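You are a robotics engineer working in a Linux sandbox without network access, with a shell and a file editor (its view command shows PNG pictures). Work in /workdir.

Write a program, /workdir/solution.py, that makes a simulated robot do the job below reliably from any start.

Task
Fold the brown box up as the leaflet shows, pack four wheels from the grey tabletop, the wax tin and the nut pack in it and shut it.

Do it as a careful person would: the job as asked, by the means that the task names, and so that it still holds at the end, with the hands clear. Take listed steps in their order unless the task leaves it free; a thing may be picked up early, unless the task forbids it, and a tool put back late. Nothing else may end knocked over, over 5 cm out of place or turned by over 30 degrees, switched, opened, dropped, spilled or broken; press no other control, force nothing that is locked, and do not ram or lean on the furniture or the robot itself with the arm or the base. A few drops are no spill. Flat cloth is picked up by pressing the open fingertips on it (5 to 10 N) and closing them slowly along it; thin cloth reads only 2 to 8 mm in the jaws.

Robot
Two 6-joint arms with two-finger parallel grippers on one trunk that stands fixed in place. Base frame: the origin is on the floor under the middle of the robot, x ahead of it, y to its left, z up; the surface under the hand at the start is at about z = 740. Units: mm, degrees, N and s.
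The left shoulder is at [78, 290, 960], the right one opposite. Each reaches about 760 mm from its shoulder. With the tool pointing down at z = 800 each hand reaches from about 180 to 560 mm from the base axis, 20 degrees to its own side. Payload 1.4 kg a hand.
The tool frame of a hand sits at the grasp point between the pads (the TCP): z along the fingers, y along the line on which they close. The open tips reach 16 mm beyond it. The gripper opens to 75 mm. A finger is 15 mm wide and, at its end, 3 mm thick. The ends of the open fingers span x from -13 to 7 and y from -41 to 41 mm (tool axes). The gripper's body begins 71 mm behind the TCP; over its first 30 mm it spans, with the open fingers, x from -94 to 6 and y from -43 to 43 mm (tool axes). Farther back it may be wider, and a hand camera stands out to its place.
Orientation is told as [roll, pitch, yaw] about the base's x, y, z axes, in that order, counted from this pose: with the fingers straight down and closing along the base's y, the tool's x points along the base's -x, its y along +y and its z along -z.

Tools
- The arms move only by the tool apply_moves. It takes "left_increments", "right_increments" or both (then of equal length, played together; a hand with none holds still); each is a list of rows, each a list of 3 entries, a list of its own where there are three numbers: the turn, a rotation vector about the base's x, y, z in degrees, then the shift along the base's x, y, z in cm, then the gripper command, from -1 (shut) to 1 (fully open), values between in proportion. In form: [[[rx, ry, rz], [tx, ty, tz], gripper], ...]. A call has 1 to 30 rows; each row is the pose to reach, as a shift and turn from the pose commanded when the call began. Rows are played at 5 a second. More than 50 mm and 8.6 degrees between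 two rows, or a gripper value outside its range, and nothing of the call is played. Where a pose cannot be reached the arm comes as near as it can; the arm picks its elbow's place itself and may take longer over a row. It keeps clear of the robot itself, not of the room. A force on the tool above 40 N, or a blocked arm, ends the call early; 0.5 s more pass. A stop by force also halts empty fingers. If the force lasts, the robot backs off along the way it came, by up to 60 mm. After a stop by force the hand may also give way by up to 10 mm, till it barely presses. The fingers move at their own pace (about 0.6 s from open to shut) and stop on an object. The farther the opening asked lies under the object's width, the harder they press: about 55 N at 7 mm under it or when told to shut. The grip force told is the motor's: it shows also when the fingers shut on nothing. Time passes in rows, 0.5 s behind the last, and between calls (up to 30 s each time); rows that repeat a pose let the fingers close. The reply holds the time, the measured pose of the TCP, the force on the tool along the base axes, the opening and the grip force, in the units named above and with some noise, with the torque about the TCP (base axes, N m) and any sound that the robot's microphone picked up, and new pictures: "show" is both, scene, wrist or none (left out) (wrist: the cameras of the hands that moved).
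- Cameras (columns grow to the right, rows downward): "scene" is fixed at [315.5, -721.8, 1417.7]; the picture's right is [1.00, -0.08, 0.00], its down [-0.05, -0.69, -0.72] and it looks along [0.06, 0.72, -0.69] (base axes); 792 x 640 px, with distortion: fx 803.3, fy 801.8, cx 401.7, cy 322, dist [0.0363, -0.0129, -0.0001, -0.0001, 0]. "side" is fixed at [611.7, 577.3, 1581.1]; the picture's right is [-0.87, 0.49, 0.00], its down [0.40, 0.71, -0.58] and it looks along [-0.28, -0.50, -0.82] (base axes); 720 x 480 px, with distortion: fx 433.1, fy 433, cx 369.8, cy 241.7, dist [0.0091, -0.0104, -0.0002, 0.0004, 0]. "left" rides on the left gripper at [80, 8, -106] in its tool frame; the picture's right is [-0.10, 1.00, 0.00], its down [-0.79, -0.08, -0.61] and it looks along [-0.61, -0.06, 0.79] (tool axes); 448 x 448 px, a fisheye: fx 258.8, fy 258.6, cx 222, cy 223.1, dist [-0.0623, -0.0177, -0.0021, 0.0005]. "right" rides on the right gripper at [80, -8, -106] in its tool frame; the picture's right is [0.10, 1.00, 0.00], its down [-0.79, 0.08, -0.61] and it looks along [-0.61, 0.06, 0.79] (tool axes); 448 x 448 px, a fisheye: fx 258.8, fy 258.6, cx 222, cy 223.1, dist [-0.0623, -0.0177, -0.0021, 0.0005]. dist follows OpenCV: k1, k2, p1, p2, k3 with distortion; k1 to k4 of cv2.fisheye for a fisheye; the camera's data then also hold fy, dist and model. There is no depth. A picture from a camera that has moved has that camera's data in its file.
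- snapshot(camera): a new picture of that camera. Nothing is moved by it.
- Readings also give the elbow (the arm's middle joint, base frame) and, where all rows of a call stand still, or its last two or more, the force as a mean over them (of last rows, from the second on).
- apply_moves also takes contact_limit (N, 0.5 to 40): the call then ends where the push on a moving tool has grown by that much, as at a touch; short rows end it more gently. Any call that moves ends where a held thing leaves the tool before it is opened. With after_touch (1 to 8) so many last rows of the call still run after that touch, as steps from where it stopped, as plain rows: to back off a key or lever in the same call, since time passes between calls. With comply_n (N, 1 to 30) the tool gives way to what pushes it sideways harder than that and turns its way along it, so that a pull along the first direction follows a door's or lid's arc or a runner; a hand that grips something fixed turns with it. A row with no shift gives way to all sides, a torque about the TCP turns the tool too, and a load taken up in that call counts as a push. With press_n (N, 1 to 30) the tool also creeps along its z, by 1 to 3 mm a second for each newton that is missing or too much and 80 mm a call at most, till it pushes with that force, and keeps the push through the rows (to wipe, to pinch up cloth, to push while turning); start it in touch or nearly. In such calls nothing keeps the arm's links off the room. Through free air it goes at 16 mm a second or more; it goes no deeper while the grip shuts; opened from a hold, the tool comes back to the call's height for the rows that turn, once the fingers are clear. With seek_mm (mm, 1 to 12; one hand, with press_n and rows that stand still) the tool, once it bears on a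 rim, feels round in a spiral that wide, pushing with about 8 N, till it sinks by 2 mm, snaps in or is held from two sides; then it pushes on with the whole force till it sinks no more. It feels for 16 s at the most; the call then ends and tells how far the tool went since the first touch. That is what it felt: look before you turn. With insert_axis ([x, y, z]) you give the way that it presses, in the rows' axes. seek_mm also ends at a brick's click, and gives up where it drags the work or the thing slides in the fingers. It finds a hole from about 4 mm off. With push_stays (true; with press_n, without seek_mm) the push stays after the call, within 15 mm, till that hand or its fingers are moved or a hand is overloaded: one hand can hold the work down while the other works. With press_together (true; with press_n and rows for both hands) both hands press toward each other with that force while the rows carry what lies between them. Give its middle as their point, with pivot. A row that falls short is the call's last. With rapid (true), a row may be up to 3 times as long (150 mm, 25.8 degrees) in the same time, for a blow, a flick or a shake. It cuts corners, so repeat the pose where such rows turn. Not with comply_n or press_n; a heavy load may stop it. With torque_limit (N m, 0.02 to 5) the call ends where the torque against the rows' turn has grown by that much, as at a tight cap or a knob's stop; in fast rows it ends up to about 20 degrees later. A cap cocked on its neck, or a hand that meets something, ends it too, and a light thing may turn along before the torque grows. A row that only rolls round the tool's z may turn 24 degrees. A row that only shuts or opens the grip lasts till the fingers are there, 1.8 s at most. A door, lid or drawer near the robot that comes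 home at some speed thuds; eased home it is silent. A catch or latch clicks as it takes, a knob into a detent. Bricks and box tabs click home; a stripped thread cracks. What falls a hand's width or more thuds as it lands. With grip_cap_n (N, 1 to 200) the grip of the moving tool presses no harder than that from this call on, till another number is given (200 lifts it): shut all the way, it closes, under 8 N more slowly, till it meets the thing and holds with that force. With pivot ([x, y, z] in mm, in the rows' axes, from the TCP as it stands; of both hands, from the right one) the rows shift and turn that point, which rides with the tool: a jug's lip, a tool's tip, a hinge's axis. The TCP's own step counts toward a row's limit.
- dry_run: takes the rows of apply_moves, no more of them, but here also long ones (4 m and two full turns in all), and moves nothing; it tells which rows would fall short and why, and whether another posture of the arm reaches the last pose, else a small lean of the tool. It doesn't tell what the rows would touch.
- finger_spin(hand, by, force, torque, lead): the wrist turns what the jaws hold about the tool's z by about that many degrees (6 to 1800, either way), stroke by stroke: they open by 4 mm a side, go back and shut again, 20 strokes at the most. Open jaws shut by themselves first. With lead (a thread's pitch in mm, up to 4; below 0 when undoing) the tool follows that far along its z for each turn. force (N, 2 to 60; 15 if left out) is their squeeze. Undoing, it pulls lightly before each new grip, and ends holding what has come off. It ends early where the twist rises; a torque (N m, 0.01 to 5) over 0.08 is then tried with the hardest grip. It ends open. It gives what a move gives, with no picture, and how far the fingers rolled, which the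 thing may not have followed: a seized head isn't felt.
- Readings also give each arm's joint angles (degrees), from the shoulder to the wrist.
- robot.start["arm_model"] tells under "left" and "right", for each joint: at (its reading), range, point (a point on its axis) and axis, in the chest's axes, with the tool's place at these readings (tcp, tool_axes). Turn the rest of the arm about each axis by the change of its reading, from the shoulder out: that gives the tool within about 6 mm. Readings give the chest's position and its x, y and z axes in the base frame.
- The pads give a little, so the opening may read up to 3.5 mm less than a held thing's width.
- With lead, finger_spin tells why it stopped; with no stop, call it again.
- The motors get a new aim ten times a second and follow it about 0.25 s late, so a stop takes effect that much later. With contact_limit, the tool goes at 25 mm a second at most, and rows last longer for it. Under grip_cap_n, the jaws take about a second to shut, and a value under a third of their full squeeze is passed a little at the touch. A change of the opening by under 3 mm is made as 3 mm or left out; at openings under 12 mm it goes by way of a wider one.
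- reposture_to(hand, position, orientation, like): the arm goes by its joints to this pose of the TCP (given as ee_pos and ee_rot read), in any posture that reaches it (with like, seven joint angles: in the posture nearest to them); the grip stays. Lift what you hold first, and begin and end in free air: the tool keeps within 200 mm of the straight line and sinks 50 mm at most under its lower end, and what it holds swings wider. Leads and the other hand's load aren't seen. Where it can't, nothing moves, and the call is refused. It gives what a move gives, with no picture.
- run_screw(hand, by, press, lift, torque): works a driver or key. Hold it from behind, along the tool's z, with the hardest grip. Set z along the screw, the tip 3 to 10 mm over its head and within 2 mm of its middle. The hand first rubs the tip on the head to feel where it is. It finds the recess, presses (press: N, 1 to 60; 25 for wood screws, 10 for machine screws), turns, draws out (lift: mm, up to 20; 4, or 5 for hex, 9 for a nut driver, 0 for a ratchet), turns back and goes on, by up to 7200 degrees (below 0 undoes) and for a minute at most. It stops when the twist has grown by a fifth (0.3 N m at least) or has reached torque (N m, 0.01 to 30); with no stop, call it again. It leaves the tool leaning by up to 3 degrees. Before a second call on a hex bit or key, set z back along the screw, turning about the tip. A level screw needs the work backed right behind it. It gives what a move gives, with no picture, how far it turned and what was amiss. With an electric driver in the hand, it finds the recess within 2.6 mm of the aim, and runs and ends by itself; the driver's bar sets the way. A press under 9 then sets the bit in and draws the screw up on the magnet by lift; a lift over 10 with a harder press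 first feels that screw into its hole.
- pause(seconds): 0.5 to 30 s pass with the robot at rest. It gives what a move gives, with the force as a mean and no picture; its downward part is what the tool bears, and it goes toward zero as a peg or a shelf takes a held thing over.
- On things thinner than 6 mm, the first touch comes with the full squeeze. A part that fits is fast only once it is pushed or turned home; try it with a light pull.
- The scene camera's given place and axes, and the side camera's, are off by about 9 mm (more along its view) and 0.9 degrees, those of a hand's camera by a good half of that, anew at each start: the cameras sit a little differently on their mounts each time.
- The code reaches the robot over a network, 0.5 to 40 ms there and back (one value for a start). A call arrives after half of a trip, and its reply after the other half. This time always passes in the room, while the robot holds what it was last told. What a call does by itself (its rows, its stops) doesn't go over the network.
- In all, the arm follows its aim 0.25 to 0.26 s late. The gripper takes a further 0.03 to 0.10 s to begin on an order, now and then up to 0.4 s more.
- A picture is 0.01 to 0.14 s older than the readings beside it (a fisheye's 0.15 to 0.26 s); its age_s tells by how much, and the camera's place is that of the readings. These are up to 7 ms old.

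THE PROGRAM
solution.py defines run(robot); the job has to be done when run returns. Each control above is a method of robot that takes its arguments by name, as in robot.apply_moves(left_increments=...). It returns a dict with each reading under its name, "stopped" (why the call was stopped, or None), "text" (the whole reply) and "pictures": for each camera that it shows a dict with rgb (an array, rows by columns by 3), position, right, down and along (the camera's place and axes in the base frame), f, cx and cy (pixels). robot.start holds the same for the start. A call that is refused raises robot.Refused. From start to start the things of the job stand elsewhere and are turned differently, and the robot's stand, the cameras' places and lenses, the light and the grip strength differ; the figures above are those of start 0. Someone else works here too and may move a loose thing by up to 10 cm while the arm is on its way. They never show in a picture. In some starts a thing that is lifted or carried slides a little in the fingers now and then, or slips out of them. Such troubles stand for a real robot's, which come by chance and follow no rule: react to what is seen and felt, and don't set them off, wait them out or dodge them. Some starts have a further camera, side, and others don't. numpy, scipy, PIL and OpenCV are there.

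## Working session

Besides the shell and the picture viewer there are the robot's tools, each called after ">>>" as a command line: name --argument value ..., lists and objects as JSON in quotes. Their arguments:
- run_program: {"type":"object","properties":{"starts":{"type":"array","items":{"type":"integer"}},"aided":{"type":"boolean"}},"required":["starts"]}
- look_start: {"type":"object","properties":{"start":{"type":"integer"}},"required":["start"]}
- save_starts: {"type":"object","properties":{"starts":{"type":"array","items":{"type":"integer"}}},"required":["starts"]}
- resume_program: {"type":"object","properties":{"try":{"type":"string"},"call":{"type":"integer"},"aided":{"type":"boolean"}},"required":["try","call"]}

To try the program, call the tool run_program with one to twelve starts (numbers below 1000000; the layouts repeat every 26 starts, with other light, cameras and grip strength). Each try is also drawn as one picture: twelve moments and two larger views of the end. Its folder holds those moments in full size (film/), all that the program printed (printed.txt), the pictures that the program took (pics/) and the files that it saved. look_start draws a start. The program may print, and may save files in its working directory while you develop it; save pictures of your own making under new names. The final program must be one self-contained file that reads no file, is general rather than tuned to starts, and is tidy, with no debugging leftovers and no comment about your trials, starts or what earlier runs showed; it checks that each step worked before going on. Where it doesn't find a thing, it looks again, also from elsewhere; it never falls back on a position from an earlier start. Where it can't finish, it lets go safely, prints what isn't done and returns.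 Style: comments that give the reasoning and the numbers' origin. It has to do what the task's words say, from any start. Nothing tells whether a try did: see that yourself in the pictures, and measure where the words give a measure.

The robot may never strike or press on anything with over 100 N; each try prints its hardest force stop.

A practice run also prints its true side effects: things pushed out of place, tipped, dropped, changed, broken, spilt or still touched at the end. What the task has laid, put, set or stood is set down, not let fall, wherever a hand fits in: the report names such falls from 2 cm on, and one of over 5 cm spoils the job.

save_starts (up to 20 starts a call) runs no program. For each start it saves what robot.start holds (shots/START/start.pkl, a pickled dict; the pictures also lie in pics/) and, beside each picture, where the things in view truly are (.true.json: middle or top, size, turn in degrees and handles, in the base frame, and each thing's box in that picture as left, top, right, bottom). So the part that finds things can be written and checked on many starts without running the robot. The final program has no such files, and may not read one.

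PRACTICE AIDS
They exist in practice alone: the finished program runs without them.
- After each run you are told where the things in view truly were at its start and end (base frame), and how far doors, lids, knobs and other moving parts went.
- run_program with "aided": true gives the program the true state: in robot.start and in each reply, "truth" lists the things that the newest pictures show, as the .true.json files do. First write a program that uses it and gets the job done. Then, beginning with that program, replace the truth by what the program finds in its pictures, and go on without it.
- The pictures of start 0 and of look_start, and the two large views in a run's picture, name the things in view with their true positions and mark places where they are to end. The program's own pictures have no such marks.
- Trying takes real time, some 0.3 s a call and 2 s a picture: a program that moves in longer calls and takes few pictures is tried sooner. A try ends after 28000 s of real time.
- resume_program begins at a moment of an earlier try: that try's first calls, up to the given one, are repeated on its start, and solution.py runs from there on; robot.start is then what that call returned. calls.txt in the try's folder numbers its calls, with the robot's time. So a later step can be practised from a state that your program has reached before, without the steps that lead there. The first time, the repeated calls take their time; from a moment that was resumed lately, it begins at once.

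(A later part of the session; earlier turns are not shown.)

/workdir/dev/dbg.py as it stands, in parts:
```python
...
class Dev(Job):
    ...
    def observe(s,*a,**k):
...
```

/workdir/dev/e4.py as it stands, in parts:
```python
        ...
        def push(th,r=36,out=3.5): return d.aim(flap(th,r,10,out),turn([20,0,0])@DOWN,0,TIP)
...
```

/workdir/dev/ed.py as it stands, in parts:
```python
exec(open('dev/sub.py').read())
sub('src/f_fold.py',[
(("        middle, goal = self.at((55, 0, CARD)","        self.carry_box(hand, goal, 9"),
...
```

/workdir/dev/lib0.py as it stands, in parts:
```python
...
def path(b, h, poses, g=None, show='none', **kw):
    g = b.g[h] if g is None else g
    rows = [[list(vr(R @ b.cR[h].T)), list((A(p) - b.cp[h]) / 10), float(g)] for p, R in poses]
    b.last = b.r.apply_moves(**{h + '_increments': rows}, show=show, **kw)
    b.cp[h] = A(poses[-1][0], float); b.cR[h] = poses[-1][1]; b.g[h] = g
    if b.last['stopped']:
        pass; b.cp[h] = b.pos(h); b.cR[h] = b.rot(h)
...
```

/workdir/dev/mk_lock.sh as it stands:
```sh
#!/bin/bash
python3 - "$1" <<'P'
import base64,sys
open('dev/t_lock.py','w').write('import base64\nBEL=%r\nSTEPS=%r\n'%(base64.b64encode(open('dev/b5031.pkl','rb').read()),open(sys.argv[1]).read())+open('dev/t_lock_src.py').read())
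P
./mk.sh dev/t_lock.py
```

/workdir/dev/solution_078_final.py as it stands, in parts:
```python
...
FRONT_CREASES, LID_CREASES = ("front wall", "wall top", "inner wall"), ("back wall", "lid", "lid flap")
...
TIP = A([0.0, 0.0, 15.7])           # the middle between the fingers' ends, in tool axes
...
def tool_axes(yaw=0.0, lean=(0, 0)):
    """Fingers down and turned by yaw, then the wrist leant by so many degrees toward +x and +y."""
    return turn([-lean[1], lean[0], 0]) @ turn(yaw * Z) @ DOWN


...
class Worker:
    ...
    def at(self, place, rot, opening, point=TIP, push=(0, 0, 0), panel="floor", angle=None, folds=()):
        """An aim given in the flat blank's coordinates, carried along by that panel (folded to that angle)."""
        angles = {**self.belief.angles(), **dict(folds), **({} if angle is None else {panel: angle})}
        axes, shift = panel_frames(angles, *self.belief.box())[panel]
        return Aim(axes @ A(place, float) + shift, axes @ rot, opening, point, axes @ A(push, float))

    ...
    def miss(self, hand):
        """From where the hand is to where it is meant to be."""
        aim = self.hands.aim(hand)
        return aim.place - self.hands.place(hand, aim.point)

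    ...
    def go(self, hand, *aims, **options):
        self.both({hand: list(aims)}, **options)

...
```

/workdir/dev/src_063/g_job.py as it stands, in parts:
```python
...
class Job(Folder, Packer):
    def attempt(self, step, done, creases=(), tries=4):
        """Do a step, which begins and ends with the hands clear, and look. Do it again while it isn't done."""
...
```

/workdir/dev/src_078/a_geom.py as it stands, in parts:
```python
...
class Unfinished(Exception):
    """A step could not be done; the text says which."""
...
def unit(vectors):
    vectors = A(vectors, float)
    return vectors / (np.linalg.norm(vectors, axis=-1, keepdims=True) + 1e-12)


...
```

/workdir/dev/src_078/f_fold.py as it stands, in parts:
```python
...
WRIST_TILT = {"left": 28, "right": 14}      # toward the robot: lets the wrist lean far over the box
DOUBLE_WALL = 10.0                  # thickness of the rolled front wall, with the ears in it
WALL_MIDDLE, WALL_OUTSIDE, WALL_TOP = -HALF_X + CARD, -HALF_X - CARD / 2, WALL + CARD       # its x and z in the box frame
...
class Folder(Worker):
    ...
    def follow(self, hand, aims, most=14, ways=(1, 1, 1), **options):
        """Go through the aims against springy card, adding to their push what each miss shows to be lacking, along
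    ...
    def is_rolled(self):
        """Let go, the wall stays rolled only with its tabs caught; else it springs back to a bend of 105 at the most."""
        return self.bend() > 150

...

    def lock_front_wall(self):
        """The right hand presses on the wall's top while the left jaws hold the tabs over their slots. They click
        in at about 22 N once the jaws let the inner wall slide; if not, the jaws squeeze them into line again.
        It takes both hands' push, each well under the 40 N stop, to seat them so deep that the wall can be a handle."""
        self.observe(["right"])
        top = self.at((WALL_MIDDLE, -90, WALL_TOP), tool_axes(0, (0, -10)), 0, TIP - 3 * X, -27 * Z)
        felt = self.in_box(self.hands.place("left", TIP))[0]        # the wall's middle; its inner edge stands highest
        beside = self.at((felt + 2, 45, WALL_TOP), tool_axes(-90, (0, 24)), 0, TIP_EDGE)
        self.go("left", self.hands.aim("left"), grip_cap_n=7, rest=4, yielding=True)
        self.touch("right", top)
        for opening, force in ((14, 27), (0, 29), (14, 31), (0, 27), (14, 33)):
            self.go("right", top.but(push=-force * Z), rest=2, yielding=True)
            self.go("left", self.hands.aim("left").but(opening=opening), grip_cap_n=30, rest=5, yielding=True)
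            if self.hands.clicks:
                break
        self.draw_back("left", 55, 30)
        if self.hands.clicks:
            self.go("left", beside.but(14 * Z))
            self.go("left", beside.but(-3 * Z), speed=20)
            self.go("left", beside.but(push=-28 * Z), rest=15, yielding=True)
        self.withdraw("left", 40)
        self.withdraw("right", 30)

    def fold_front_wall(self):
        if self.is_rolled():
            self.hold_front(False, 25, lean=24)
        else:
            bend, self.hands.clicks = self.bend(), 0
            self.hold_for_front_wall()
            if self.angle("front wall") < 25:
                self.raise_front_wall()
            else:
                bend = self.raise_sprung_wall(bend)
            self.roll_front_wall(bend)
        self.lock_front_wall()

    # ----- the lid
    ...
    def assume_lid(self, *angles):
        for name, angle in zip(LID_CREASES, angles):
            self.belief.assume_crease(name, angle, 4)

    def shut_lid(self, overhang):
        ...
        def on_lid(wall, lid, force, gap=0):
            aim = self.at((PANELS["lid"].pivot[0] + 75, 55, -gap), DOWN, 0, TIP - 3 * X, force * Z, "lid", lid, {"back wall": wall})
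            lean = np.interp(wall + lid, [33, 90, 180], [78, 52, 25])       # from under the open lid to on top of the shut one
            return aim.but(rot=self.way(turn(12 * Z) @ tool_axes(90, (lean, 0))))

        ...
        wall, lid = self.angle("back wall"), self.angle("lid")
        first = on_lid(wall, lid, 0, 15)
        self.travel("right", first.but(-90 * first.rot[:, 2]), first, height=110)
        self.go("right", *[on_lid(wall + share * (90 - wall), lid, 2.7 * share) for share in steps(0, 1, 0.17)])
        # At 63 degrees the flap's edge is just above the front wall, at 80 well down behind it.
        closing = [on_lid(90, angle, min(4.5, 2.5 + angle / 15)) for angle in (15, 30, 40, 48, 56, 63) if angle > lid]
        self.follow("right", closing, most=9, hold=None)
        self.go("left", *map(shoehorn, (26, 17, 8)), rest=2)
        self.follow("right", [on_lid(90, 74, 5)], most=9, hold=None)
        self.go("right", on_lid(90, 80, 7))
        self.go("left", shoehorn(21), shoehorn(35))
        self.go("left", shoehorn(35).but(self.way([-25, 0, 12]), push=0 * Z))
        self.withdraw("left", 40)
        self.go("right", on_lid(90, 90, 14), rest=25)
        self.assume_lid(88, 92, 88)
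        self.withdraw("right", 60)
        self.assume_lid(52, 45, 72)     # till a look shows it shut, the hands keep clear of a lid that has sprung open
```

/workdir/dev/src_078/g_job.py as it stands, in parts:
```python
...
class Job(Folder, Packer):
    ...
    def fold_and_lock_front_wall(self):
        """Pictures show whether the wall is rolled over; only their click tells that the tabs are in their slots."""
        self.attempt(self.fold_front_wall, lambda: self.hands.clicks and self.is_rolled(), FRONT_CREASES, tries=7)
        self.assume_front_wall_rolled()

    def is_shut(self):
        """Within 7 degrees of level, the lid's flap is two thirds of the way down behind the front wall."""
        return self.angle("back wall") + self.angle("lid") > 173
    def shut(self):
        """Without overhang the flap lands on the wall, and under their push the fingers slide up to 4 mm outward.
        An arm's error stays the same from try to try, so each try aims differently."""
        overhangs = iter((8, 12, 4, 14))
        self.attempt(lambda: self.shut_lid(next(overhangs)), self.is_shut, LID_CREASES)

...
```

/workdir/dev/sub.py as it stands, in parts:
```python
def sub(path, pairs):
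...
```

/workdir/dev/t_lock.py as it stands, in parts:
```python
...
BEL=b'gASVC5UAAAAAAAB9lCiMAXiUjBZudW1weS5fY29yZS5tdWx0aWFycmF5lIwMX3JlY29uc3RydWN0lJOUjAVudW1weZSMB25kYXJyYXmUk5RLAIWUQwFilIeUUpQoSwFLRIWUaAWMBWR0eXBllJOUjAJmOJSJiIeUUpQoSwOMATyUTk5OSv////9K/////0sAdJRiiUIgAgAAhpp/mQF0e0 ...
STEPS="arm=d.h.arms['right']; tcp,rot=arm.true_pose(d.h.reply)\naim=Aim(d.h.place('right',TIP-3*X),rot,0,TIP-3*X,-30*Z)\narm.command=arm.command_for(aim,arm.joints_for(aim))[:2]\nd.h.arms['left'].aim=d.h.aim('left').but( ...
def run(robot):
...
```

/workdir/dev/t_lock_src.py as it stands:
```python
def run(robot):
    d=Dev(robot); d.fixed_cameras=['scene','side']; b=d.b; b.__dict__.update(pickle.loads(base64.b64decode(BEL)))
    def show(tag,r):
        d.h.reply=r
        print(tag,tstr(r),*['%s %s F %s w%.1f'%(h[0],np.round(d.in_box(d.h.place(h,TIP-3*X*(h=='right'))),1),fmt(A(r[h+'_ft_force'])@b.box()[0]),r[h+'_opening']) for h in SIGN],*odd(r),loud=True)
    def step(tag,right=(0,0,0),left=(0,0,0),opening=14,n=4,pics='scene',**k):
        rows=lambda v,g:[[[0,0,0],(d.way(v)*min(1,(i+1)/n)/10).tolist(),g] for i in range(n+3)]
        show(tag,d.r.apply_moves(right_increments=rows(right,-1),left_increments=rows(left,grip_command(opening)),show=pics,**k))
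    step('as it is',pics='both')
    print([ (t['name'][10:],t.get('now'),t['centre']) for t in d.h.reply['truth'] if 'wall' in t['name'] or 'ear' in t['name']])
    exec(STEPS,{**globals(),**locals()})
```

View /workdir/dev/v.png

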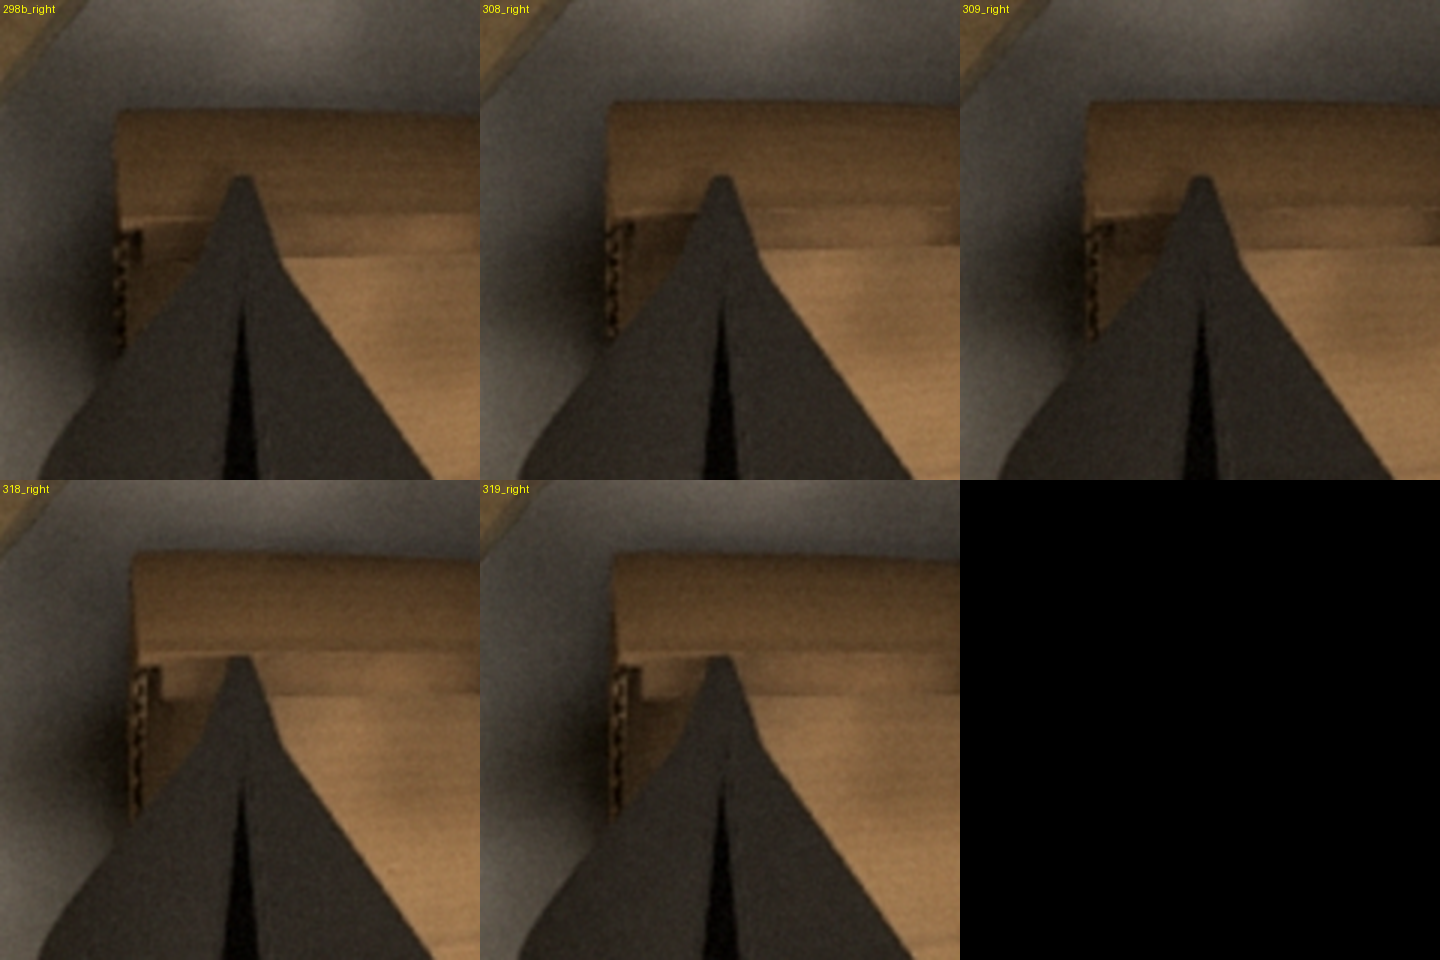

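```bash
cd /workdir; sed -n 1,260p src/d_work.py | sed -n '1,64p;141,260p'; head -30 src/a_geom.py
```

```text
# ---------------------------------------------------------------- small moves and looks

TIP = A([0.0, 0.0, 15.7])           # the middle between the fingers' ends, in tool axes
TIP_EDGE = TIP + 6.7 * X            # their edge on the camera's side, which comes down first when the wrist leans that way
HOME = {"left": A([290.0, 220.0, 960.0]), "right": A([290.0, -380.0, 960.0])}       # out of the cameras' and each other's way
HAND_BALLS = len(hand_spheres(0)) + 2       # the first so many of the arm's balls are its hand and wrist
UPPER_ARM = slice(HAND_BALLS, HAND_BALLS + 8)


def gap_between(balls, others):
    return (cdist(balls[:, :3], others[:, :3]) - balls[:, 3:] - others[:, 3]).min()


def heading(hand, place):
    """The direction from the shoulder to that place."""
    x, y, _ = place - SHOULDER[hand]
    return np.degrees(np.arctan2(y, x))


def tool_axes(yaw=0.0, lean=(0, 0)):
    """Fingers down and turned by yaw, then the wrist leant by so many degrees toward +x and +y."""
    return turn([-lean[1], lean[0], 0]) @ turn(yaw * Z) @ DOWN


def leaning(yaw, lean):
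    """Fingers down, the wrist leant toward the camera's side, and all turned by yaw. The jaws stay level."""
    return turn(yaw * Z) @ turn(-lean * Y) @ DOWN


class Worker:
    """What folding and packing have in common: getting about, looking, and trying again."""

    def __init__(self, robot):
        self.belief = Belief()
        self.hands = Hands(robot, self.belief)
        self.fixed_cameras = [name for name in robot.start["pictures"] if name not in SIGN]
        self.last_out = "right"         # the hand that set out last; the other one may be holding the box for it

    def at(self, place, rot, opening, point=TIP, push=(0, 0, 0), panel="floor", angle=None, folds=()):
        """An aim given in the flat blank's coordinates, carried along by that panel (folded to that angle)."""
        angles = {**self.belief.angles(), **dict(folds), **({} if angle is None else {panel: angle})}
        axes, shift = panel_frames(angles, *self.belief.box())[panel]
        return Aim(axes @ A(place, float) + shift, axes @ rot, opening, point, axes @ A(push, float))

    def way(self, vector):
        """From the box's axes to the base's."""
        return self.belief.box()[0] @ A(vector, float)

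    def in_box(self, place):
        rot, origin = self.belief.box()
        return (place - origin) @ rot

    def angle(self, crease):
        return self.belief.angles()[crease]

    def opening(self, hand):
        return self.hands.reply[hand + "_opening"]

    def miss(self, hand):
        """From where the hand is to where it is meant to be."""
        aim = self.hands.aim(hand)
        return aim.place - self.hands.place(hand, aim.point)
    def withdraw(self, hand, distance=50, opening=None):
        self.draw_back(hand, distance, opening)
        self.go_home(hand)

    def let_go(self):
        """After a mishap: open a little, draw back along the fingers and go home. The hand that holds the box goes
        last, since card that springs back against a finger would else hang on it."""
        for hand in (self.last_out, OTHER[self.last_out]):
            for _ in range(3):
                try:
                    if not self.is_home(hand):
                        self.draw_back(hand, 60, min(75, self.opening(hand) + 20))
                    self.go_home(hand)
                    break
                except Unfinished as trouble:
                    print(f"while the {hand} hand let go, {trouble}")

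    def touch(self, hand, aim):
        """Come down on the aim's place and only then push: a blow at speed would stop the arm."""
        free = aim.but(push=0 * Z)
        self.travel(hand, free.but(70 * Z), free.but(12 * Z))
        self.go(hand, free.but(-4 * Z), speed=20)
        self.go(hand, aim.but(-Z))

    # ----- looking

    def look_from(self, hand, aim, **options):
        self.travel(hand, aim, rest=2, show="wrist", **options)
        return self.hands.look([hand])[0]

    def look_at(self, hand, target, height=170):
        """Point the fingers at the target from the shoulder's side, as near as the box and the other arm allow.
        If the robot ends the move short of that, the view from where the hand got to will do."""
        yaw, card = heading(hand, target), rim_points(self.belief.frames())
        aims = [Aim(target, leaning(yaw + more, lean), 75, (height + rise) / cos(lean) * Z)
                for rise in (0, 60, 120) for more in (0, 35, -35) for lean in (22, 8, 35)]
        try:
            return self.look_from(hand, min(aims, key=lambda aim: self.tightness(hand, aim, card, 60)))
        except Unfinished:
            if self.hands.reply["stopped"]:
                raise
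        self.go(hand, self.hands.aim(hand), rest=2, show="wrist")
        return self.hands.look([hand])[0]

    def observe(self, hands=(), creases=()):
        """Find the box anew with the fixed cameras and with these hands, which are free; if need be from higher up
        and farther afield. The hands look between the box's middle and the panels whose creases are to be measured.
        Returns the views."""
        panels = [self.at([*PANELS[name].corners.mean(0), 0], DOWN, 0, panel=name).place for name in creases]
        middle = self.belief.box()[1]
        target = middle + 0.7 * (np.mean(panels, 0) - middle) if panels else middle
        for height, distance, angle in ((170, 130, 30), (260, 250, 90)):
            views = self.hands.look(self.fixed_cameras)
            for hand in hands:
                views.append(self.look_at(hand, target, height))
                self.go_home(hand)
            self.belief.box_may_have_moved(8, 3)
            if self.belief.track(views, creases, distance, angle):
                return views
        raise Unfinished("the box was not found again in the shape that it should have")

    def find_blank(self):
        """Look at the middle of the table with all cameras, from one pair of places after another."""
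        for x, y, z in ((330, 150, 980), (400, 170, 1040), (260, 220, 1020)):
            self.both({hand: [Aim([x, s * y, z], tool_axes(-s * 20), 75)] for hand, s in SIGN.items()}, speed=150, rest=2, show="both")
            views = self.hands.look(SIGN)
            for view in views:
                self.belief.measure_fingertips(view)
                self.go_home(view.name)
            views += self.hands.look(self.fixed_cameras)
            self.belief.assume_box(400, 0, 0, 30, 6)        # the search goes out from the middle of the table
            if self.belief.track(views, distance=300, angle=60):
                return
        raise Unfinished("the flat box was not found")

    def survey(self):
        """Find the flat blank, and measure each arm's errors on it in three postures that differ in all joints."""
        self.find_blank()
        for hand, s in SIGN.items():
            for place, yaw, lean in (((60, s * 20, 110), -s * 60, (0, 0)), ((50, s * 90, 90), s * 20, (0, s * 25)),
                                     ((110, s * 40, 130), 0, (-15, 0))):
                aim = self.at(place, tool_axes(yaw, lean), 75, (0, 0, 0))
                inward = -turn(heading(hand, aim.place) * Z) @ X
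                aims = [aim.but(shift * inward) for shift in range(0, 300, 20)]
                view = self.look_from(hand, min(aims, key=lambda aim: self.tightness(hand, aim)))
                self.belief.measure_fingertips(view)
                self.belief.fit([view])
            self.go_home(hand)

    # ----- trying again

    def recover(self, trouble):
        print("trying again, since", trouble)
        self.let_go()

    def attempt(self, step, done, creases=(), tries=4):
        """Do a step, which begins and ends with the hands clear, and look. Do it again while it isn't done."""
        for _ in range(tries):
            if done():
                return
            try:
                step()
            except Unfinished as trouble:
                self.recover(trouble)
            self.observe(SIGN, creases)
        if not done():
            raise Unfinished(f"it did not work in {tries} tries")
"""Folds the brown box as the leaflet shows, packs four wheels, the wax tin and the nut pack in it, and shuts it.

The box is modelled as stiff panels on creases. Fitting that model to the pictures gives the box's place, the angles
of its creases and the errors of the arms and cameras, and every move is planned on it. Card springs back, so each
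flap is folded well beyond its final angle. After each step the hands go clear and the cameras check the result;
a step that has not worked is done again from the state that they show.

Units are mm, degrees and N; places are in the robot's base frame unless the box frame is named.
"""

import copy
from contextlib import suppress
from functools import partial
from typing import NamedTuple

import cv2
import numpy as np
from scipy.ndimage import map_coordinates
from scipy.spatial.distance import cdist
from scipy.spatial.transform import Rotation

A = np.array
X, Y, Z = np.eye(3)
TABLE = 740.0                               # height of the tabletop, from the robot's description
SIGN = {"left": 1, "right": -1}             # the side of the base's y on which each arm stands
OTHER = {"left": "right", "right": "left"}
DOWN = np.diag([-1.0, 1.0, -1.0])           # tool axes at roll = pitch = yaw = 0


class Unfinished(Exception):
```

```bash
cd /workdir; for f in runs/080*/trace.txt; do echo $f; tail -42 $f | cut -c1-215 | grep -v "^belief" | head -32; done | head -140
```

```text
runs/080_start4012/trace.txt
  79 hold_front:1540 l -79,-30,73 d 0,0,-2 F -1,1,0 w40 
  79 hold_front:1541 l -78,-30,33 d -2,0,2 F -3,0,2 w40 
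  79 hold_front:1542 l -78,-30,33 d -3,-1,-0 F -2,1,2 w9 
  79 relax:1480 l -81,-31,33 d 1,1,1 F 6,-0,-1 w9 
  79 carry_box:1514 l -8,103,33 d -2,-2,-1 F -6,-1,0 w9 
  79 move_box:1567 l -81,-31,33 d 0,-0,2 F 0,-4,-0 w35 
  79 move_box:1567 l -81,-31,93 d 0,1,-1 F -1,-2,-1 w35 
  79 move_box:1567 l -161,-229,220 d 1,-1,-0 F -1,4,2 w75 
  79 look_at:1108 l 0,0,0 d -5,-1,-1 F -0,1,1 w75 box=435,-34,741,-117,0 T=81 sR=89 fl=70 I=98 F=90 beR=96 B=35 wR=91
  79 observe:1126 l -161,-229,220 d -0,2,0 F 0,4,1 w75 
  79 look_at:1108 r 0,0,0 d 5,-0,-4 F -1,1,0 w72 box=435,-34,741,-117,0 beR=96 L=2 wR=91 B=35 sR=89 fl=70 beL=92 T=81
  79 observe:1126 r 379,34,220 d 1,-2,-0 F -1,4,1 w72 
  80 OBS 425,-25,-116 -> 422,-26,-116 err [-12.6   8.3   1.2] 100% T=72/81
== 16 shut the lid (real 2233)
  81 shut_lid:1930 l -83,-45,65 d 2,-3,1 F -1,2,0 w30 box=435,-34,741,-117,0 T=81 feR=90 I=98 F=90 sR=89 fl=70 beR=96 sL=89
  82 shut_lid:1930 l -83,-45,49 d 1,-4,1 F 1,-4,2 w30 box=435,-34,741,-117,0 T=81 feR=90 I=98 F=90 sR=89 fl=70 beR=96 sL=89
  83 shut_lid:1930 l -83,-45,52 d -1,-4,-8 F 1,3,16 w30 box=435,-34,741,-117,0 T=81 feR=90 I=98 F=90 sR=89 fl=70 beR=96 sL=89
  84 shut_lid:1933 r 192,55,63 d 1,0,-3 F 2,3,-2 w0 box=435,-34,741,-117,0 T=81 I=98 F=90 L=2 wL=90 fl=70 sR=89 B=35
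  85 shut_lid:1934 r 83,55,126 d -5,2,3 F 2,-1,0 w0 box=435,-34,741,-117,0 T=81 L=8 I=98 wL=90 F=90 fl=70 sR=89 beL=92 B=87
  86 shut_lid:1937 r 64,55,124 d -3,2,2 F 3,-3,0 w0 box=435,-34,742,-117,0 T=81 L=15 I=98 wL=90 F=90 fl=70 sR=89 beL=92 B=91
  87 shut_lid:1937 r 45,55,117 d 1,1,-3 F 4,-3,2 w0 box=435,-34,741,-117,0 T=81 L=28 I=98 F=90 wL=90 beL=94 fl=70 sR=89 B=91
  88 shut_lid:1937 r 34,55,110 d 1,1,-2 F 7,-4,3 w0 box=435,-34,741,-117,0 T=81 L=38 I=98 F=90 wL=90 beL=94 fl=70 sR=89 B=91
  89 shut_lid:1937 r 27,55,103 d 1,1,-2 F 5,-4,2 w0 box=435,-34,741,-117,0 T=81 L=46 I=98 F=90 wL=90 fl=70 beL=94 wR=91 B=91
  90 shut_lid:1937 r 20,55,94 d 1,1,-1 F 5,-2,2 w0 box=435,-34,741,-117,0 T=81 L=54 I=98 F=90 wL=90 fl=70 beL=94 sL=89 B=91
  91 shut_lid:1937 r 15,55,87 d 0,0,-1 F 1,1,2 w0 box=435,-34,741,-117,0 T=81 L=61 fl=70 I=98 F=90 wL=90 beL=94 sL=89 B=91
  92 shut_lid:1938 l -83,-45,53 d 2,-5,-6 F -0,1,16 w30 box=435,-33,741,-117,0 T=82 L=57 F=90 wL=90 fl=94 wR=91 sL=89 sR=89 B=91
  93 shut_lid:1939 r 10,55,73 d 5,1,7 F 7,-2,9 w0 box=435,-33,741,-117,0 T=82 fl=105 L=64 F=89 wL=90 sL=89 wR=91 B=91 sR=89 beR=96
  94 shut_lid:1939 r 10,55,73 d 1,1,-0 F 6,-2,8 w0 box=435,-33,741,-117,0 fl=112 T=83 L=71 F=89 wL=90 sL=89 wR=91 B=91 sR=89 beR=96
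  95 shut_lid:1940 r 8,55,66 d 2,2,0 F 5,-4,8 w0 box=435,-33,741,-117,0 fl=110 T=84 L=76 F=89 wL=90 sL=89 wR=91 B=90 sR=89 beR=96
  96 shut_lid:1941 l -83,-45,53 d -8,-3,-13 F 1,-5,19 w30 box=435,-33,741,-117,0 T=84 fl=89 F=89 I=95 L=90 wL=90 sL=89 B=87 wR=91 sR=89 beR=89
  97 shut_lid:1942 l -108,-45,65 d -1,-2,-4 F 2,-4,-0 w30 box=435,-33,741,-117,0 T=84 L=90 wL=90 fl=89 F=89 sL=89 I=95 B=87 wR=91 sR=89 beR=89
  98 shut_lid:1943 l -131,-45,98 d -0,-2,-2 F 2,-2,-2 w30 box=435,-33,741,-117,0 L=90 wL=90 sL=89 T=84 B=87 fl=89 F=89 I=95 beR=89 wR=91 sR=89
runs/080_start5021/trace.txt
  73 hold_front:1541 l -78,-30,33 d -3,-1,-2 F 1,-1,2 w40 
  73 hold_front:1542 l -78,-30,33 d -4,-1,-5 F -1,0,0 w9 
  73 relax:1480 l -82,-31,28 d 0,-1,0 F 3,1,3 w9 
  73 carry_box:1514 l -4,103,29 d 0,-1,-0 F -0,0,-0 w9 
  73 move_box:1567 l -82,-31,28 d 0,0,-0 F -0,-0,-0 w35 
  73 move_box:1567 l -82,-31,88 d -1,-1,-1 F 1,-1,-2 w35 
  73 move_box:1567 l -161,-229,220 d 0,-1,1 F -0,4,1 w75 
  73 look_at:1108 l 0,0,0 d -2,-4,-2 F -1,-3,-1 w75 box=425,-33,741,-117,0 T=84 sR=89 fl=69 I=95 F=89 beR=94 B=34 wR=91
  73 observe:1126 l -161,-229,220 d -1,-1,0 F 1,4,1 w75 
  73 look_at:1108 r 0,0,0 d -1,3,-3 F 0,1,1 w75 box=425,-33,741,-117,0 beR=94 L=3 wR=91 B=34 sR=89 beL=93 T=84 fl=69
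  73 observe:1126 r 378,34,220 d 3,-1,-1 F -1,3,0 w75 
  74 OBS 425,-25,-116 -> 425,-27,-116 err [-0.1  6.3  1.1] 99% T=77/84 I=99/95 wL=85/90
== 16 shut the lid (real 2297)
  75 shut_lid:1930 l -83,-45,65 d 0,-1,-0 F 0,-3,1 w30 box=425,-33,741,-117,0 T=84 feR=90 I=95 F=89 sR=89 fl=69 beR=94 sL=89
  76 shut_lid:1930 l -83,-45,49 d -0,-2,3 F 0,-1,3 w30 box=425,-33,741,-117,0 T=84 feR=90 I=95 F=89 sR=89 fl=69 beR=94 sL=89
  77 shut_lid:1930 l -83,-45,52 d -2,-2,-5 F -0,1,17 w30 box=425,-33,741,-117,0 T=84 feR=90 I=95 F=89 sR=89 fl=69 beR=94 sL=89
  78 shut_lid:1933 r 192,55,63 d 0,-2,-0 F 2,3,-3 w0 box=425,-33,741,-117,0 T=84 L=3 I=95 F=90 wL=90 fl=69 sR=89 B=34
  79 shut_lid:1934 r 82,55,126 d -4,1,5 F 3,-5,0 w0 box=425,-33,741,-117,0 T=84 L=9 I=95 F=90 wL=90 fl=69 sR=89 beL=93 B=87
  80 shut_lid:1937 r 64,55,124 d -3,1,2 F 4,-3,1 w0 box=425,-33,741,-117,0 T=84 L=16 I=95 F=90 wL=90 fl=69 sR=89 beL=93 B=90
  81 shut_lid:1937 r 45,55,117 d 1,-1,-3 F 5,-3,2 w0 box=425,-33,741,-117,0 T=84 L=30 I=95 F=90 wL=90 beL=94 fl=69 sR=89 B=90
  82 shut_lid:1937 r 34,55,110 d 1,-1,-3 F 4,-2,2 w0 box=425,-33,741,-117,0 T=84 L=39 I=95 F=90 wL=90 beL=94 fl=69 B=91
  83 shut_lid:1937 r 27,55,103 d 2,-1,-3 F 5,-2,1 w0 box=425,-33,741,-117,0 T=84 L=48 I=95 F=90 wL=90 fl=69 beL=94 B=91
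  84 shut_lid:1937 r 20,55,94 d 2,-1,-2 F 5,-4,2 w0 box=425,-33,741,-117,0 T=84 L=55 I=95 F=90 wL=90 fl=69 beL=94 sL=89 B=90
  85 shut_lid:1937 r 15,55,87 d 2,-1,-2 F 5,-5,3 w0 box=425,-33,741,-117,0 T=84 L=62 fl=69 I=95 F=90 wL=90 beL=94 sL=89 B=90
  86 shut_lid:1938 l -83,-45,53 d 1,-3,-3 F -2,1,18 w30 box=425,-33,741,-117,0 T=86 L=58 I=93 F=89 fl=95 wL=90 beL=94 wR=91 B=90
  87 shut_lid:1939 r 10,55,73 d 7,-0,9 F 7,-4,8 w0 box=425,-33,741,-116,0 T=86 fl=104 L=64 I=93 F=89 wL=90 beL=94 sL=89 B=90
  88 shut_lid:1939 r 10,55,73 d 4,-0,5 F 5,-0,9 w0 box=425,-33,741,-116,0 T=87 fl=108 L=68 I=92 F=89 wL=90 beL=94 sL=89 B=90
  89 shut_lid:1939 r 10,55,73 d 1,-1,-4 F 3,-1,4 w0 box=425,-33,741,-116,0 fl=106 T=87 L=77 I=92 F=90 wL=90 sL=89 beL=94 B=90
  90 shut_lid:1940 r 8,55,66 d 4,-0,-13 F 1,2,3 w0 box=425,-33,741,-116,0 T=87 L=92 fl=88 I=92 F=90 wL=90 sL=89 beL=94 B=87
  91 shut_lid:1941 l -83,-45,53 d -9,-2,-10 F 0,-3,18 w30 box=425,-33,741,-116,0 T=87 L=92 F=89 fl=87 I=92 wL=90 sL=89 beL=94 B=87
  92 shut_lid:1942 l -108,-45,65 d -1,-2,-4 F 2,-4,0 w30 box=425,-33,741,-116,0 L=93 T=87 wL=90 F=89 sL=89 beL=94 I=92 fl=87 B=87
  93 shut_lid:1943 l -131,-45,98 d -0,-2,-2 F 0,0,-1 w30 box=425,-33,741,-116,0 L=93 wL=90 sL=89 beL=94 T=87 B=88 F=89 I=92
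runs/080_start5031/trace.txt
  75 hold_front:1540 l -79,-30,73 d -2,3,-3 F 2,1,2 w40 
  75 hold_front:1541 l -79,-30,33 d -1,1,-2 F 0,1,1 w40 
  75 hold_front:1542 l -79,-30,33 d -1,1,-2 F -0,-0,2 w9 
  75 relax:1480 l -80,-29,31 d 0,2,-0 F 3,-0,5 w9 
  75 carry_box:1514 l -3,105,30 d 3,0,-1 F -4,-2,1 w9 
  75 move_box:1567 l -80,-29,30 d -0,1,-3 F -1,1,1 w35 
  75 move_box:1567 l -80,-29,90 d -1,-1,-3 F 0,-4,-1 w35 
  75 move_box:1567 l -161,-229,221 d 2,-0,-1 F -1,3,1 w75 
  75 look_at:1108 l 0,0,0 d -5,-1,-4 F -0,1,1 w75 box=418,-36,741,-116,0 T=83 sR=89 I=96 F=90 fl=69 beR=97 B=34 wR=90
  75 observe:1126 l -161,-229,221 d -1,-1,-0 F -1,4,2 w75 
  75 look_at:1108 r 0,0,0 d 2,-2,-3 F 0,0,1 w74 box=418,-36,741,-116,0 beR=97 wR=90 L=3 B=34 sR=89 fl=69 T=83 beL=92
  75 observe:1126 r 378,34,222 d -3,-0,0 F -1,3,1 w74 
  76 OBS 425,-25,-116 -> 429,-28,-115 err [11.4  7.5  0.5] 96% beL=88/92
== 16 shut the lid (real 2394)
  77 shut_lid:1930 l -83,-45,65 d -2,-1,-2 F 0,1,1 w30 box=418,-36,741,-116,0 T=83 feR=90 I=96 F=90 sR=89 fl=69 beR=97 sL=89
  78 shut_lid:1930 l -83,-45,49 d -1,-1,2 F 1,-3,2 w30 box=418,-36,741,-116,0 T=83 feR=90 I=96 F=90 sR=89 fl=69 beR=97 sL=89
  79 shut_lid:1930 l -83,-45,52 d -2,-1,-5 F -1,4,16 w30 box=418,-36,741,-116,0 T=83 feR=90 I=96 F=90 sR=89 fl=69 beR=97 sL=89
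  80 shut_lid:1933 r 192,55,63 d -1,1,-2 F 2,3,-3 w0 box=418,-36,741,-116,0 T=83 L=3 I=96 F=90 wL=90 fl=69 sR=89 B=34
  81 shut_lid:1934 r 81,55,126 d -5,3,5 F 4,-5,-0 w0 box=418,-36,741,-116,0 T=83 L=9 I=96 F=90 wL=90 fl=69 sR=89 beL=92 B=86
  82 shut_lid:1937 r 64,55,124 d -4,2,1 F 3,-2,0 w0 box=418,-36,741,-116,0 T=83 L=15 I=96 F=90 wL=90 fl=69 beL=92 sR=89 B=91
  83 shut_lid:1937 r 45,55,117 d -0,1,-3 F 3,0,2 w0 box=418,-36,742,-116,0 T=83 L=28 I=96 F=90 wL=90 beL=96 fl=69 B=91
  84 shut_lid:1937 r 34,55,110 d 2,1,-1 F 6,-4,2 w0 box=418,-36,741,-116,0 T=83 L=37 I=96 F=90 wL=90 beL=96 fl=69 B=91
  85 shut_lid:1937 r 27,55,103 d 1,1,-1 F 5,-5,2 w0 box=418,-36,741,-116,0 T=83 L=46 I=96 F=90 wL=90 fl=69 beL=96 B=91
  86 shut_lid:1937 r 20,55,94 d 2,0,0 F 3,-2,3 w0 box=418,-36,741,-116,0 T=83 L=53 I=96 F=90 wL=90 fl=69 beL=96 sL=89 B=91
  87 shut_lid:1937 r 15,55,87 d 0,1,-2 F 3,-2,3 w0 box=418,-36,741,-116,0 T=83 fl=69 L=63 I=96 F=90 wL=90 beL=96 sL=89 B=91
  88 shut_lid:1938 l -83,-45,53 d -1,-2,-3 F -2,-0,17 w30 box=418,-35,741,-116,0 T=83 L=60 fl=96 I=96 wL=90 beL=96 sL=89 wR=90 B=90
  89 shut_lid:1939 r 10,55,73 d 6,1,10 F 8,-3,11 w0 box=418,-35,741,-116,0 T=83 fl=102 L=63 I=96 wL=90 beL=96 sL=89 wR=90 B=90
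  90 shut_lid:1939 r 10,55,73 d 2,1,4 F 6,-2,8 w0 box=418,-35,741,-116,0 fl=108 T=84 L=69 I=96 wL=90 beL=96 sL=89 wR=90 B=90
  91 shut_lid:1940 r 8,55,66 d 3,2,2 F 5,-4,8 w0 box=418,-35,741,-116,0 fl=110 T=85 L=77 I=94 wL=90 beL=93 sL=89 B=90
  92 shut_lid:1941 l -83,-45,53 d -9,-1,-10 F -0,-3,18 w30 box=418,-35,741,-116,0 T=85 fl=89 F=89 I=94 L=90 wL=90 beL=92 sL=89 B=86
  93 shut_lid:1942 l -108,-45,65 d -1,-6,-8 F 0,1,-1 w30 box=418,-35,741,-116,0 T=85 L=90 wL=90 fl=89 F=89 I=94 beL=91 sL=89 B=86
  94 shut_lid:1943 l -131,-45,98 d -1,-2,0 F 0,2,-2 w30 box=418,-35,741,-116,0 L=91 wL=90 beL=90 sL=89 B=87 T=85 fl=89 F=89
runs/080_start5041/trace.txt
  82 hold_front:1542 l -78,-30,33 d -4,-1,-4 F -2,0,-0 w9 
  82 relax:1480 l -83,-31,29 d 1,-0,0 F 3,-0,-0 w9 
  82 carry_box:1514 l -6,107,30 d -2,-2,-1 F -5,-1,0 w9 
  82 move_box:1567 l -83,-31,30 d 2,-2,-0 F 1,-3,1 w35 
  82 move_box:1567 l -83,-31,90 d -0,-2,-1 F 0,-1,-2 w35 
  82 move_box:1567 l -161,-229,220 d -0,2,-0 F -0,5,2 w75 
  82 look_at:1108 l 0,0,0 d -0,-1,-4 F -1,1,1 w75 box=435,-24,741,-115,0 T=83 sR=89 feR=90 fl=69 I=96 F=89 beR=94 B=35
  82 observe:1126 l -161,-229,220 d 0,2,1 F -1,3,1 w75 
  82 look_at:1108 r 0,0,0 d 2,-0,-1 F 1,-0,2 w74 box=435,-24,741,-115,0 beR=94 wR=91 B=35 sR=89 fl=69 beL=94 T=83
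  82 observe:1126 r 378,34,220 d 0,-1,-0 F -0,-0,-1 w74 
  83 OBS 425,-25,-116 -> 424,-24,-115 err [-11.4  -0.3  -0.3] 100% T=72/83
== 16 shut the lid (real 2153)
  84 shut_lid:1930 l -83,-45,65 d -0,-1,-1 F 0,-1,2 w30 box=435,-24,741,-115,0 T=83 feR=90 I=96 F=89 sR=89 feL=90 fl=69 beR=94
  85 shut_lid:1930 l -83,-45,49 d -0,-1,1 F 1,-2,2 w30 box=435,-24,741,-115,0 T=83 feR=90 I=96 F=90 sR=89 feL=90 fl=69 beR=94
  86 shut_lid:1930 l -83,-45,52 d -2,-2,-7 F 1,1,17 w30 box=435,-24,741,-115,0 T=83 feR=90 I=96 F=89 sR=89 feL=90 fl=69 beR=94
  87 shut_lid:1933 r 192,55,63 d 1,-0,-0 F 2,3,-3 w0 box=435,-24,741,-115,0 T=83 feR=90 I=96 F=90 wL=89 fl=69 sR=89 B=35
  88 shut_lid:1934 r 83,55,126 d -5,0,4 F 3,-2,0 w0 box=435,-24,741,-115,0 T=83 L=7 I=96 F=90 wL=89 fl=69 sR=89 beL=94 B=88
  89 shut_lid:1937 r 64,55,124 d -3,0,2 F 5,-6,2 w0 box=435,-24,742,-115,0 T=83 L=16 I=96 F=90 wL=89 fl=69 beL=94 sR=89 B=91
  90 shut_lid:1937 r 45,55,117 d 0,-0,-2 F 4,-3,3 w0 box=435,-24,742,-115,0 T=83 L=29 I=96 F=89 wL=89 beL=94 fl=69 sR=89 B=91
  91 shut_lid:1937 r 34,55,110 d -1,-0,-4 F 4,-2,1 w0 box=435,-24,741,-115,0 T=83 L=41 I=96 F=89 wL=89 beL=94 fl=69 B=91
  92 shut_lid:1937 r 27,55,103 d 1,0,-2 F 5,-4,2 w0 box=435,-24,741,-115,0 T=83 L=47 I=96 F=90 wL=89 fl=69 beL=94 sL=89 B=91
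  93 shut_lid:1937 r 20,55,94 d 2,0,-1 F 3,-3,1 w0 box=435,-24,741,-115,0 T=83 L=55 I=96 F=90 wL=89 fl=69 beL=94 sL=89 B=91
  94 shut_lid:1937 r 15,55,87 d 1,0,-1 F 6,-4,3 w0 box=435,-24,741,-115,0 T=83 L=62 fl=69 I=96 F=90 wL=89 beL=94 sL=89 B=91
  95 shut_lid:1938 l -83,-45,53 d -0,-2,-4 F -2,2,16 w30 box=435,-24,741,-115,0 T=83 L=58 F=89 fl=91 wL=89 beL=94 sL=89 wR=91 B=91
  96 shut_lid:1939 r 10,55,73 d 6,0,8 F 7,-2,8 w0 box=435,-24,741,-115,0 T=83 fl=100 L=64 F=89 wL=89 beL=94 sL=89 wR=91 B=91
  97 shut_lid:1939 r 10,55,73 d 4,1,6 F 6,-1,10 w0 box=435,-24,741,-115,0 T=83 fl=103 L=66 F=89 wL=89 beL=94 sL=89 wR=91 B=91
  98 shut_lid:1939 r 10,55,73 d -0,1,-7 F 4,-1,6 w0 box=435,-24,741,-115,0 fl=110 T=84 L=78 F=89 wL=89 sL=89 beL=94 B=91
  99 shut_lid:1939 r 10,55,73 d -0,1,-6 F 1,3,5 w0 box=435,-24,741,-115,0 fl=110 T=84 L=78 F=89 wL=89 sL=89 beL=94 B=91
  100 shut_lid:1940 r 8,55,66 d 3,1,-1 F 5,-3,7 w0 box=435,-24,741,-115,0 fl=110 T=84 L=78 F=89 wL=89 sL=89 beL=94 B=90
  101 shut_lid:1941 l -83,-45,53 d -7,-2,-11 F 1,-3,19 w30 box=435,-24,741,-115,0 T=84 fl=90 L=89 F=89 I=95 wL=89 sL=89 beL=91 B=87
  102 shut_lid:1942 l -108,-45,65 d 0,-3,-4 F 2,-4,0 w30 box=435,-24,741,-115,0 L=89 T=84 wL=89 fl=90 F=89 sL=89 I=95 beL=90 B=87
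  103 shut_lid:1943 l -131,-45,98 d -0,-1,-3 F 1,0,-2 w30 box=435,-24,741,-115,0 L=90 wL=89 sL=89 beL=90 T=84 B=87 fl=89 F=89
```

```bash
cd /workdir; cat > dev/set085.py <<'E'
import sys; sys.path.insert(0,'dev')
from sub import sub
sub('src/f_fold.py',[
('''    def lock_front_wall(self):
        """The right hand presses on the wall's top while the left jaws hold the tabs over their slots. They click
        in at about 22 N once the jaws let the inner wall slide; if not, the jaws squeeze them into line again.
        It takes both hands' push, each well under the 40 N stop, to seat them so deep that the wall can be a handle."""
        self.observe(["right"])
        top = self.at((WALL_MIDDLE, -90, WALL_TOP), tool_axes(0, (0, -10)), 0, TIP - 3 * X, -27 * Z)
''','''    def lock_front_wall(self, inset):
        """The right hand presses on the wall's top, so far inward of its middle, while the left jaws hold the tabs over
        their slots. They click in at about 22 N once the jaws let the inner wall slide; if not, the jaws squeeze them
        into line again. It takes both hands' push, each well under the 40 N stop, to seat them so deep that the wall
        can be a handle."""
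        self.observe(["right"])
        top = self.at((WALL_MIDDLE + inset, -90, WALL_TOP), tool_axes(0, (0, -10)), 0, TIP, -27 * Z)
'''),
('    def fold_front_wall(self):','    def fold_front_wall(self, inset):'),
('        self.lock_front_wall()\n','        self.lock_front_wall(inset)\n'),
('''        self.follow("right", [on_lid(90, 74, 5)], most=9, hold=None)
        self.go("right", on_lid(90, 80, 7))
''','''        # It takes up to 12 N to slide the flap's edge down the fingers. Were they to leave a flap that has stuck
        # on them, 11 degrees or 14 mm short, it would land on the wall and be bent open by the last push.
        self.follow("right", [on_lid(90, 74, 5), on_lid(90, 80, 7)], most=15, hold=None)
        if self.miss("right") @ unit(on_lid(90, 80, 1).push) > 14:
            self.assume_lid(*SPRUNG_LID)
            raise Unfinished("the lid's flap has not slid in behind the front wall")
'''),
('''        self.assume_lid(52, 45, 72)     # till''','''        self.assume_lid(*SPRUNG_LID)    # till'''),
('''DOUBLE_WALL = 10.0 ''','''SPRUNG_LID = (52, 45, 72)           # what the back wall, the lid and its flap keep of having been shut
DOUBLE_WALL = 10.0 '''),
])
sub('src/g_job.py',[
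('''        """Pictures show whether the wall is rolled over; only their click tells that the tabs are in their slots."""
        self.attempt(self.fold_front_wall, lambda: self.hands.clicks and self.is_rolled(), FRONT_CREASES, tries=7)
''','''        """Pictures show whether the wall is rolled over; only their click tells that the tabs are in their slots.
        The push reaches the tabs only if the fingers' ends, 15 mm wide, cover the wall's inner edge, 5 mm from its middle.
        An arm's error stays the same from try to try, so the tries aim differently."""
        insets = cycle((3, 7, 0))
        self.attempt(lambda: self.fold_front_wall(next(insets)), lambda: self.hands.clicks and self.is_rolled(), FRONT_CREASES, tries=7)
'''),
('''        An arm's error stays the same from try to try, so each try aims differently."""
        overhangs = iter((8, 12, 4, 14))''','''        Here too each try aims differently."""
        overhangs = iter((7, 10, 4, 13))'''),
])
sub('src/a_geom.py',[('from functools import partial\n','from functools import partial\nfrom itertools import cycle\n')])
E
python3 dev/set085.py; diff -r src dev/src_078 | grep -c "^[<>]"; cat mk.sh mkfinal.sh; cat dev/fake.py | head -30; grep -n "fold_front_wall\|lock_front" dev/dbg.py
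```

```text
38
#!/bin/bash
# mk.sh 'python settings' [RUN STATE]... : build solution.py for dev; embeds these states (chosen by the robot's time) and prints the calls to resume from
cat src/[a-y]_*.py dev/dbg.py > solution.py
if [ -f "$1" ]; then cat "$1" >> solution.py; else echo "$1" >> solution.py; fi
shift
python3 - "$@" <<'P'
import sys,glob,base64,re
a=sys.argv[1:]
for name,st in zip(a[::2],a[1::2]):
    run=(glob.glob('runs/'+name)+sorted(glob.glob('runs/%s*'%name)))[0]
    t=re.search(r'SAVED %s t ([\d.]+)'%st,open((glob.glob(run+'/saved.txt')+[run+'/printed.txt'])[0]).read()).group(1)
    open('solution.py','a').write('\nimport base64\nSTATES[%s]=base64.b64decode(%r)\n'%(t,base64.b64encode(open(f'{run}/{st}.pkl','rb').read())))
    print(run,t,[l[:50] for l in open(run+'/calls.txt') if re.search(r'\b%s\b'%re.escape(t),l[:40])])
P
python3 -m py_compile solution.py
#!/bin/bash
cd /workdir && cat src/[a-y]_*.py > solution.py && python3 -m py_compile solution.py && wc solution.py
# kinematic stand-in: python3 dev/fake.py STARTS [first last] [-v]   (runs src on true layouts; reports tight clearances)
import sys,types,os,glob,json,pickle
sol=types.ModuleType('s'); exec(compile(open('solution.py').read(),'solution.py','exec'),sol.__dict__)
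globals().update({k:v for k,v in sol.__dict__.items() if not k.startswith('__') and k!='print'}); sol.FAKE=True
class Fake:
    Refused=KeyError
    def __init__(s,st):
        s.c={h:read_pose(st,h) for h in SIGN}; s.w={h:75 for h in SIGN}; s.t=0; s.m={}; s.start=s.reply(); s.calls=0; s.d=None; s.seen=set()
    def reply(s):
        r={'time':s.t,'stopped':None,'text':'','pictures':{}}
        for h,(p,R) in s.c.items():
            q=inverse(h,p,R)
            r.update({h+'_ee_pos':p,h+'_ee_rot':Rotation.from_matrix(R@DOWN.T).as_euler('xyz',degrees=True),h+'_opening':max(s.w[h],2),h+'_ft_force':[0,0,0],h+'_joint angles':np.insert(q if q is not None else np.zeros(6),2,0)})
        return r
    def pause(s,seconds): s.t+=seconds; return s.reply()
    def apply_moves(s,show=None,**kw):
        c0=dict(s.c); inc={h:kw[h+'_increments'] for h in SIGN if h+'_increments' in kw}; s.calls+=1
        f=sys._getframe(1); names=[]
        while f: names.append(f.f_code.co_name); f=f.f_back
        free='travel' in names; rim=rim_points(s.d.b.frames())
        for k in range(len(next(iter(inc.values())))):
            for h,rows in inc.items():
                r,t,g=rows[k]; s.c[h]=(c0[h][0]+10*A(t),turn(r)@c0[h][1]); s.w[h]=(g+1)*37.5
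            s.t+=.2; B={}
            for h in SIGN:
                q=inverse(h,*s.c[h])
                if q is None: s.m['reach']=-99; continue
                B[h]=arm_spheres(h,q,s.w[h])
                if h in inc:
                    b=B[h]; n=HAND_BALLS
```

```bash
cd /workdir; sed -i 's/for a in ((0,-90,29),(5,-90,29),(9,-90,29),(3,-70,29)):/for a in ((10,-90,29),):/' dev/steps3.txt; dev/mk_lock.sh dev/steps3.txt
```

```text
(no output)
```

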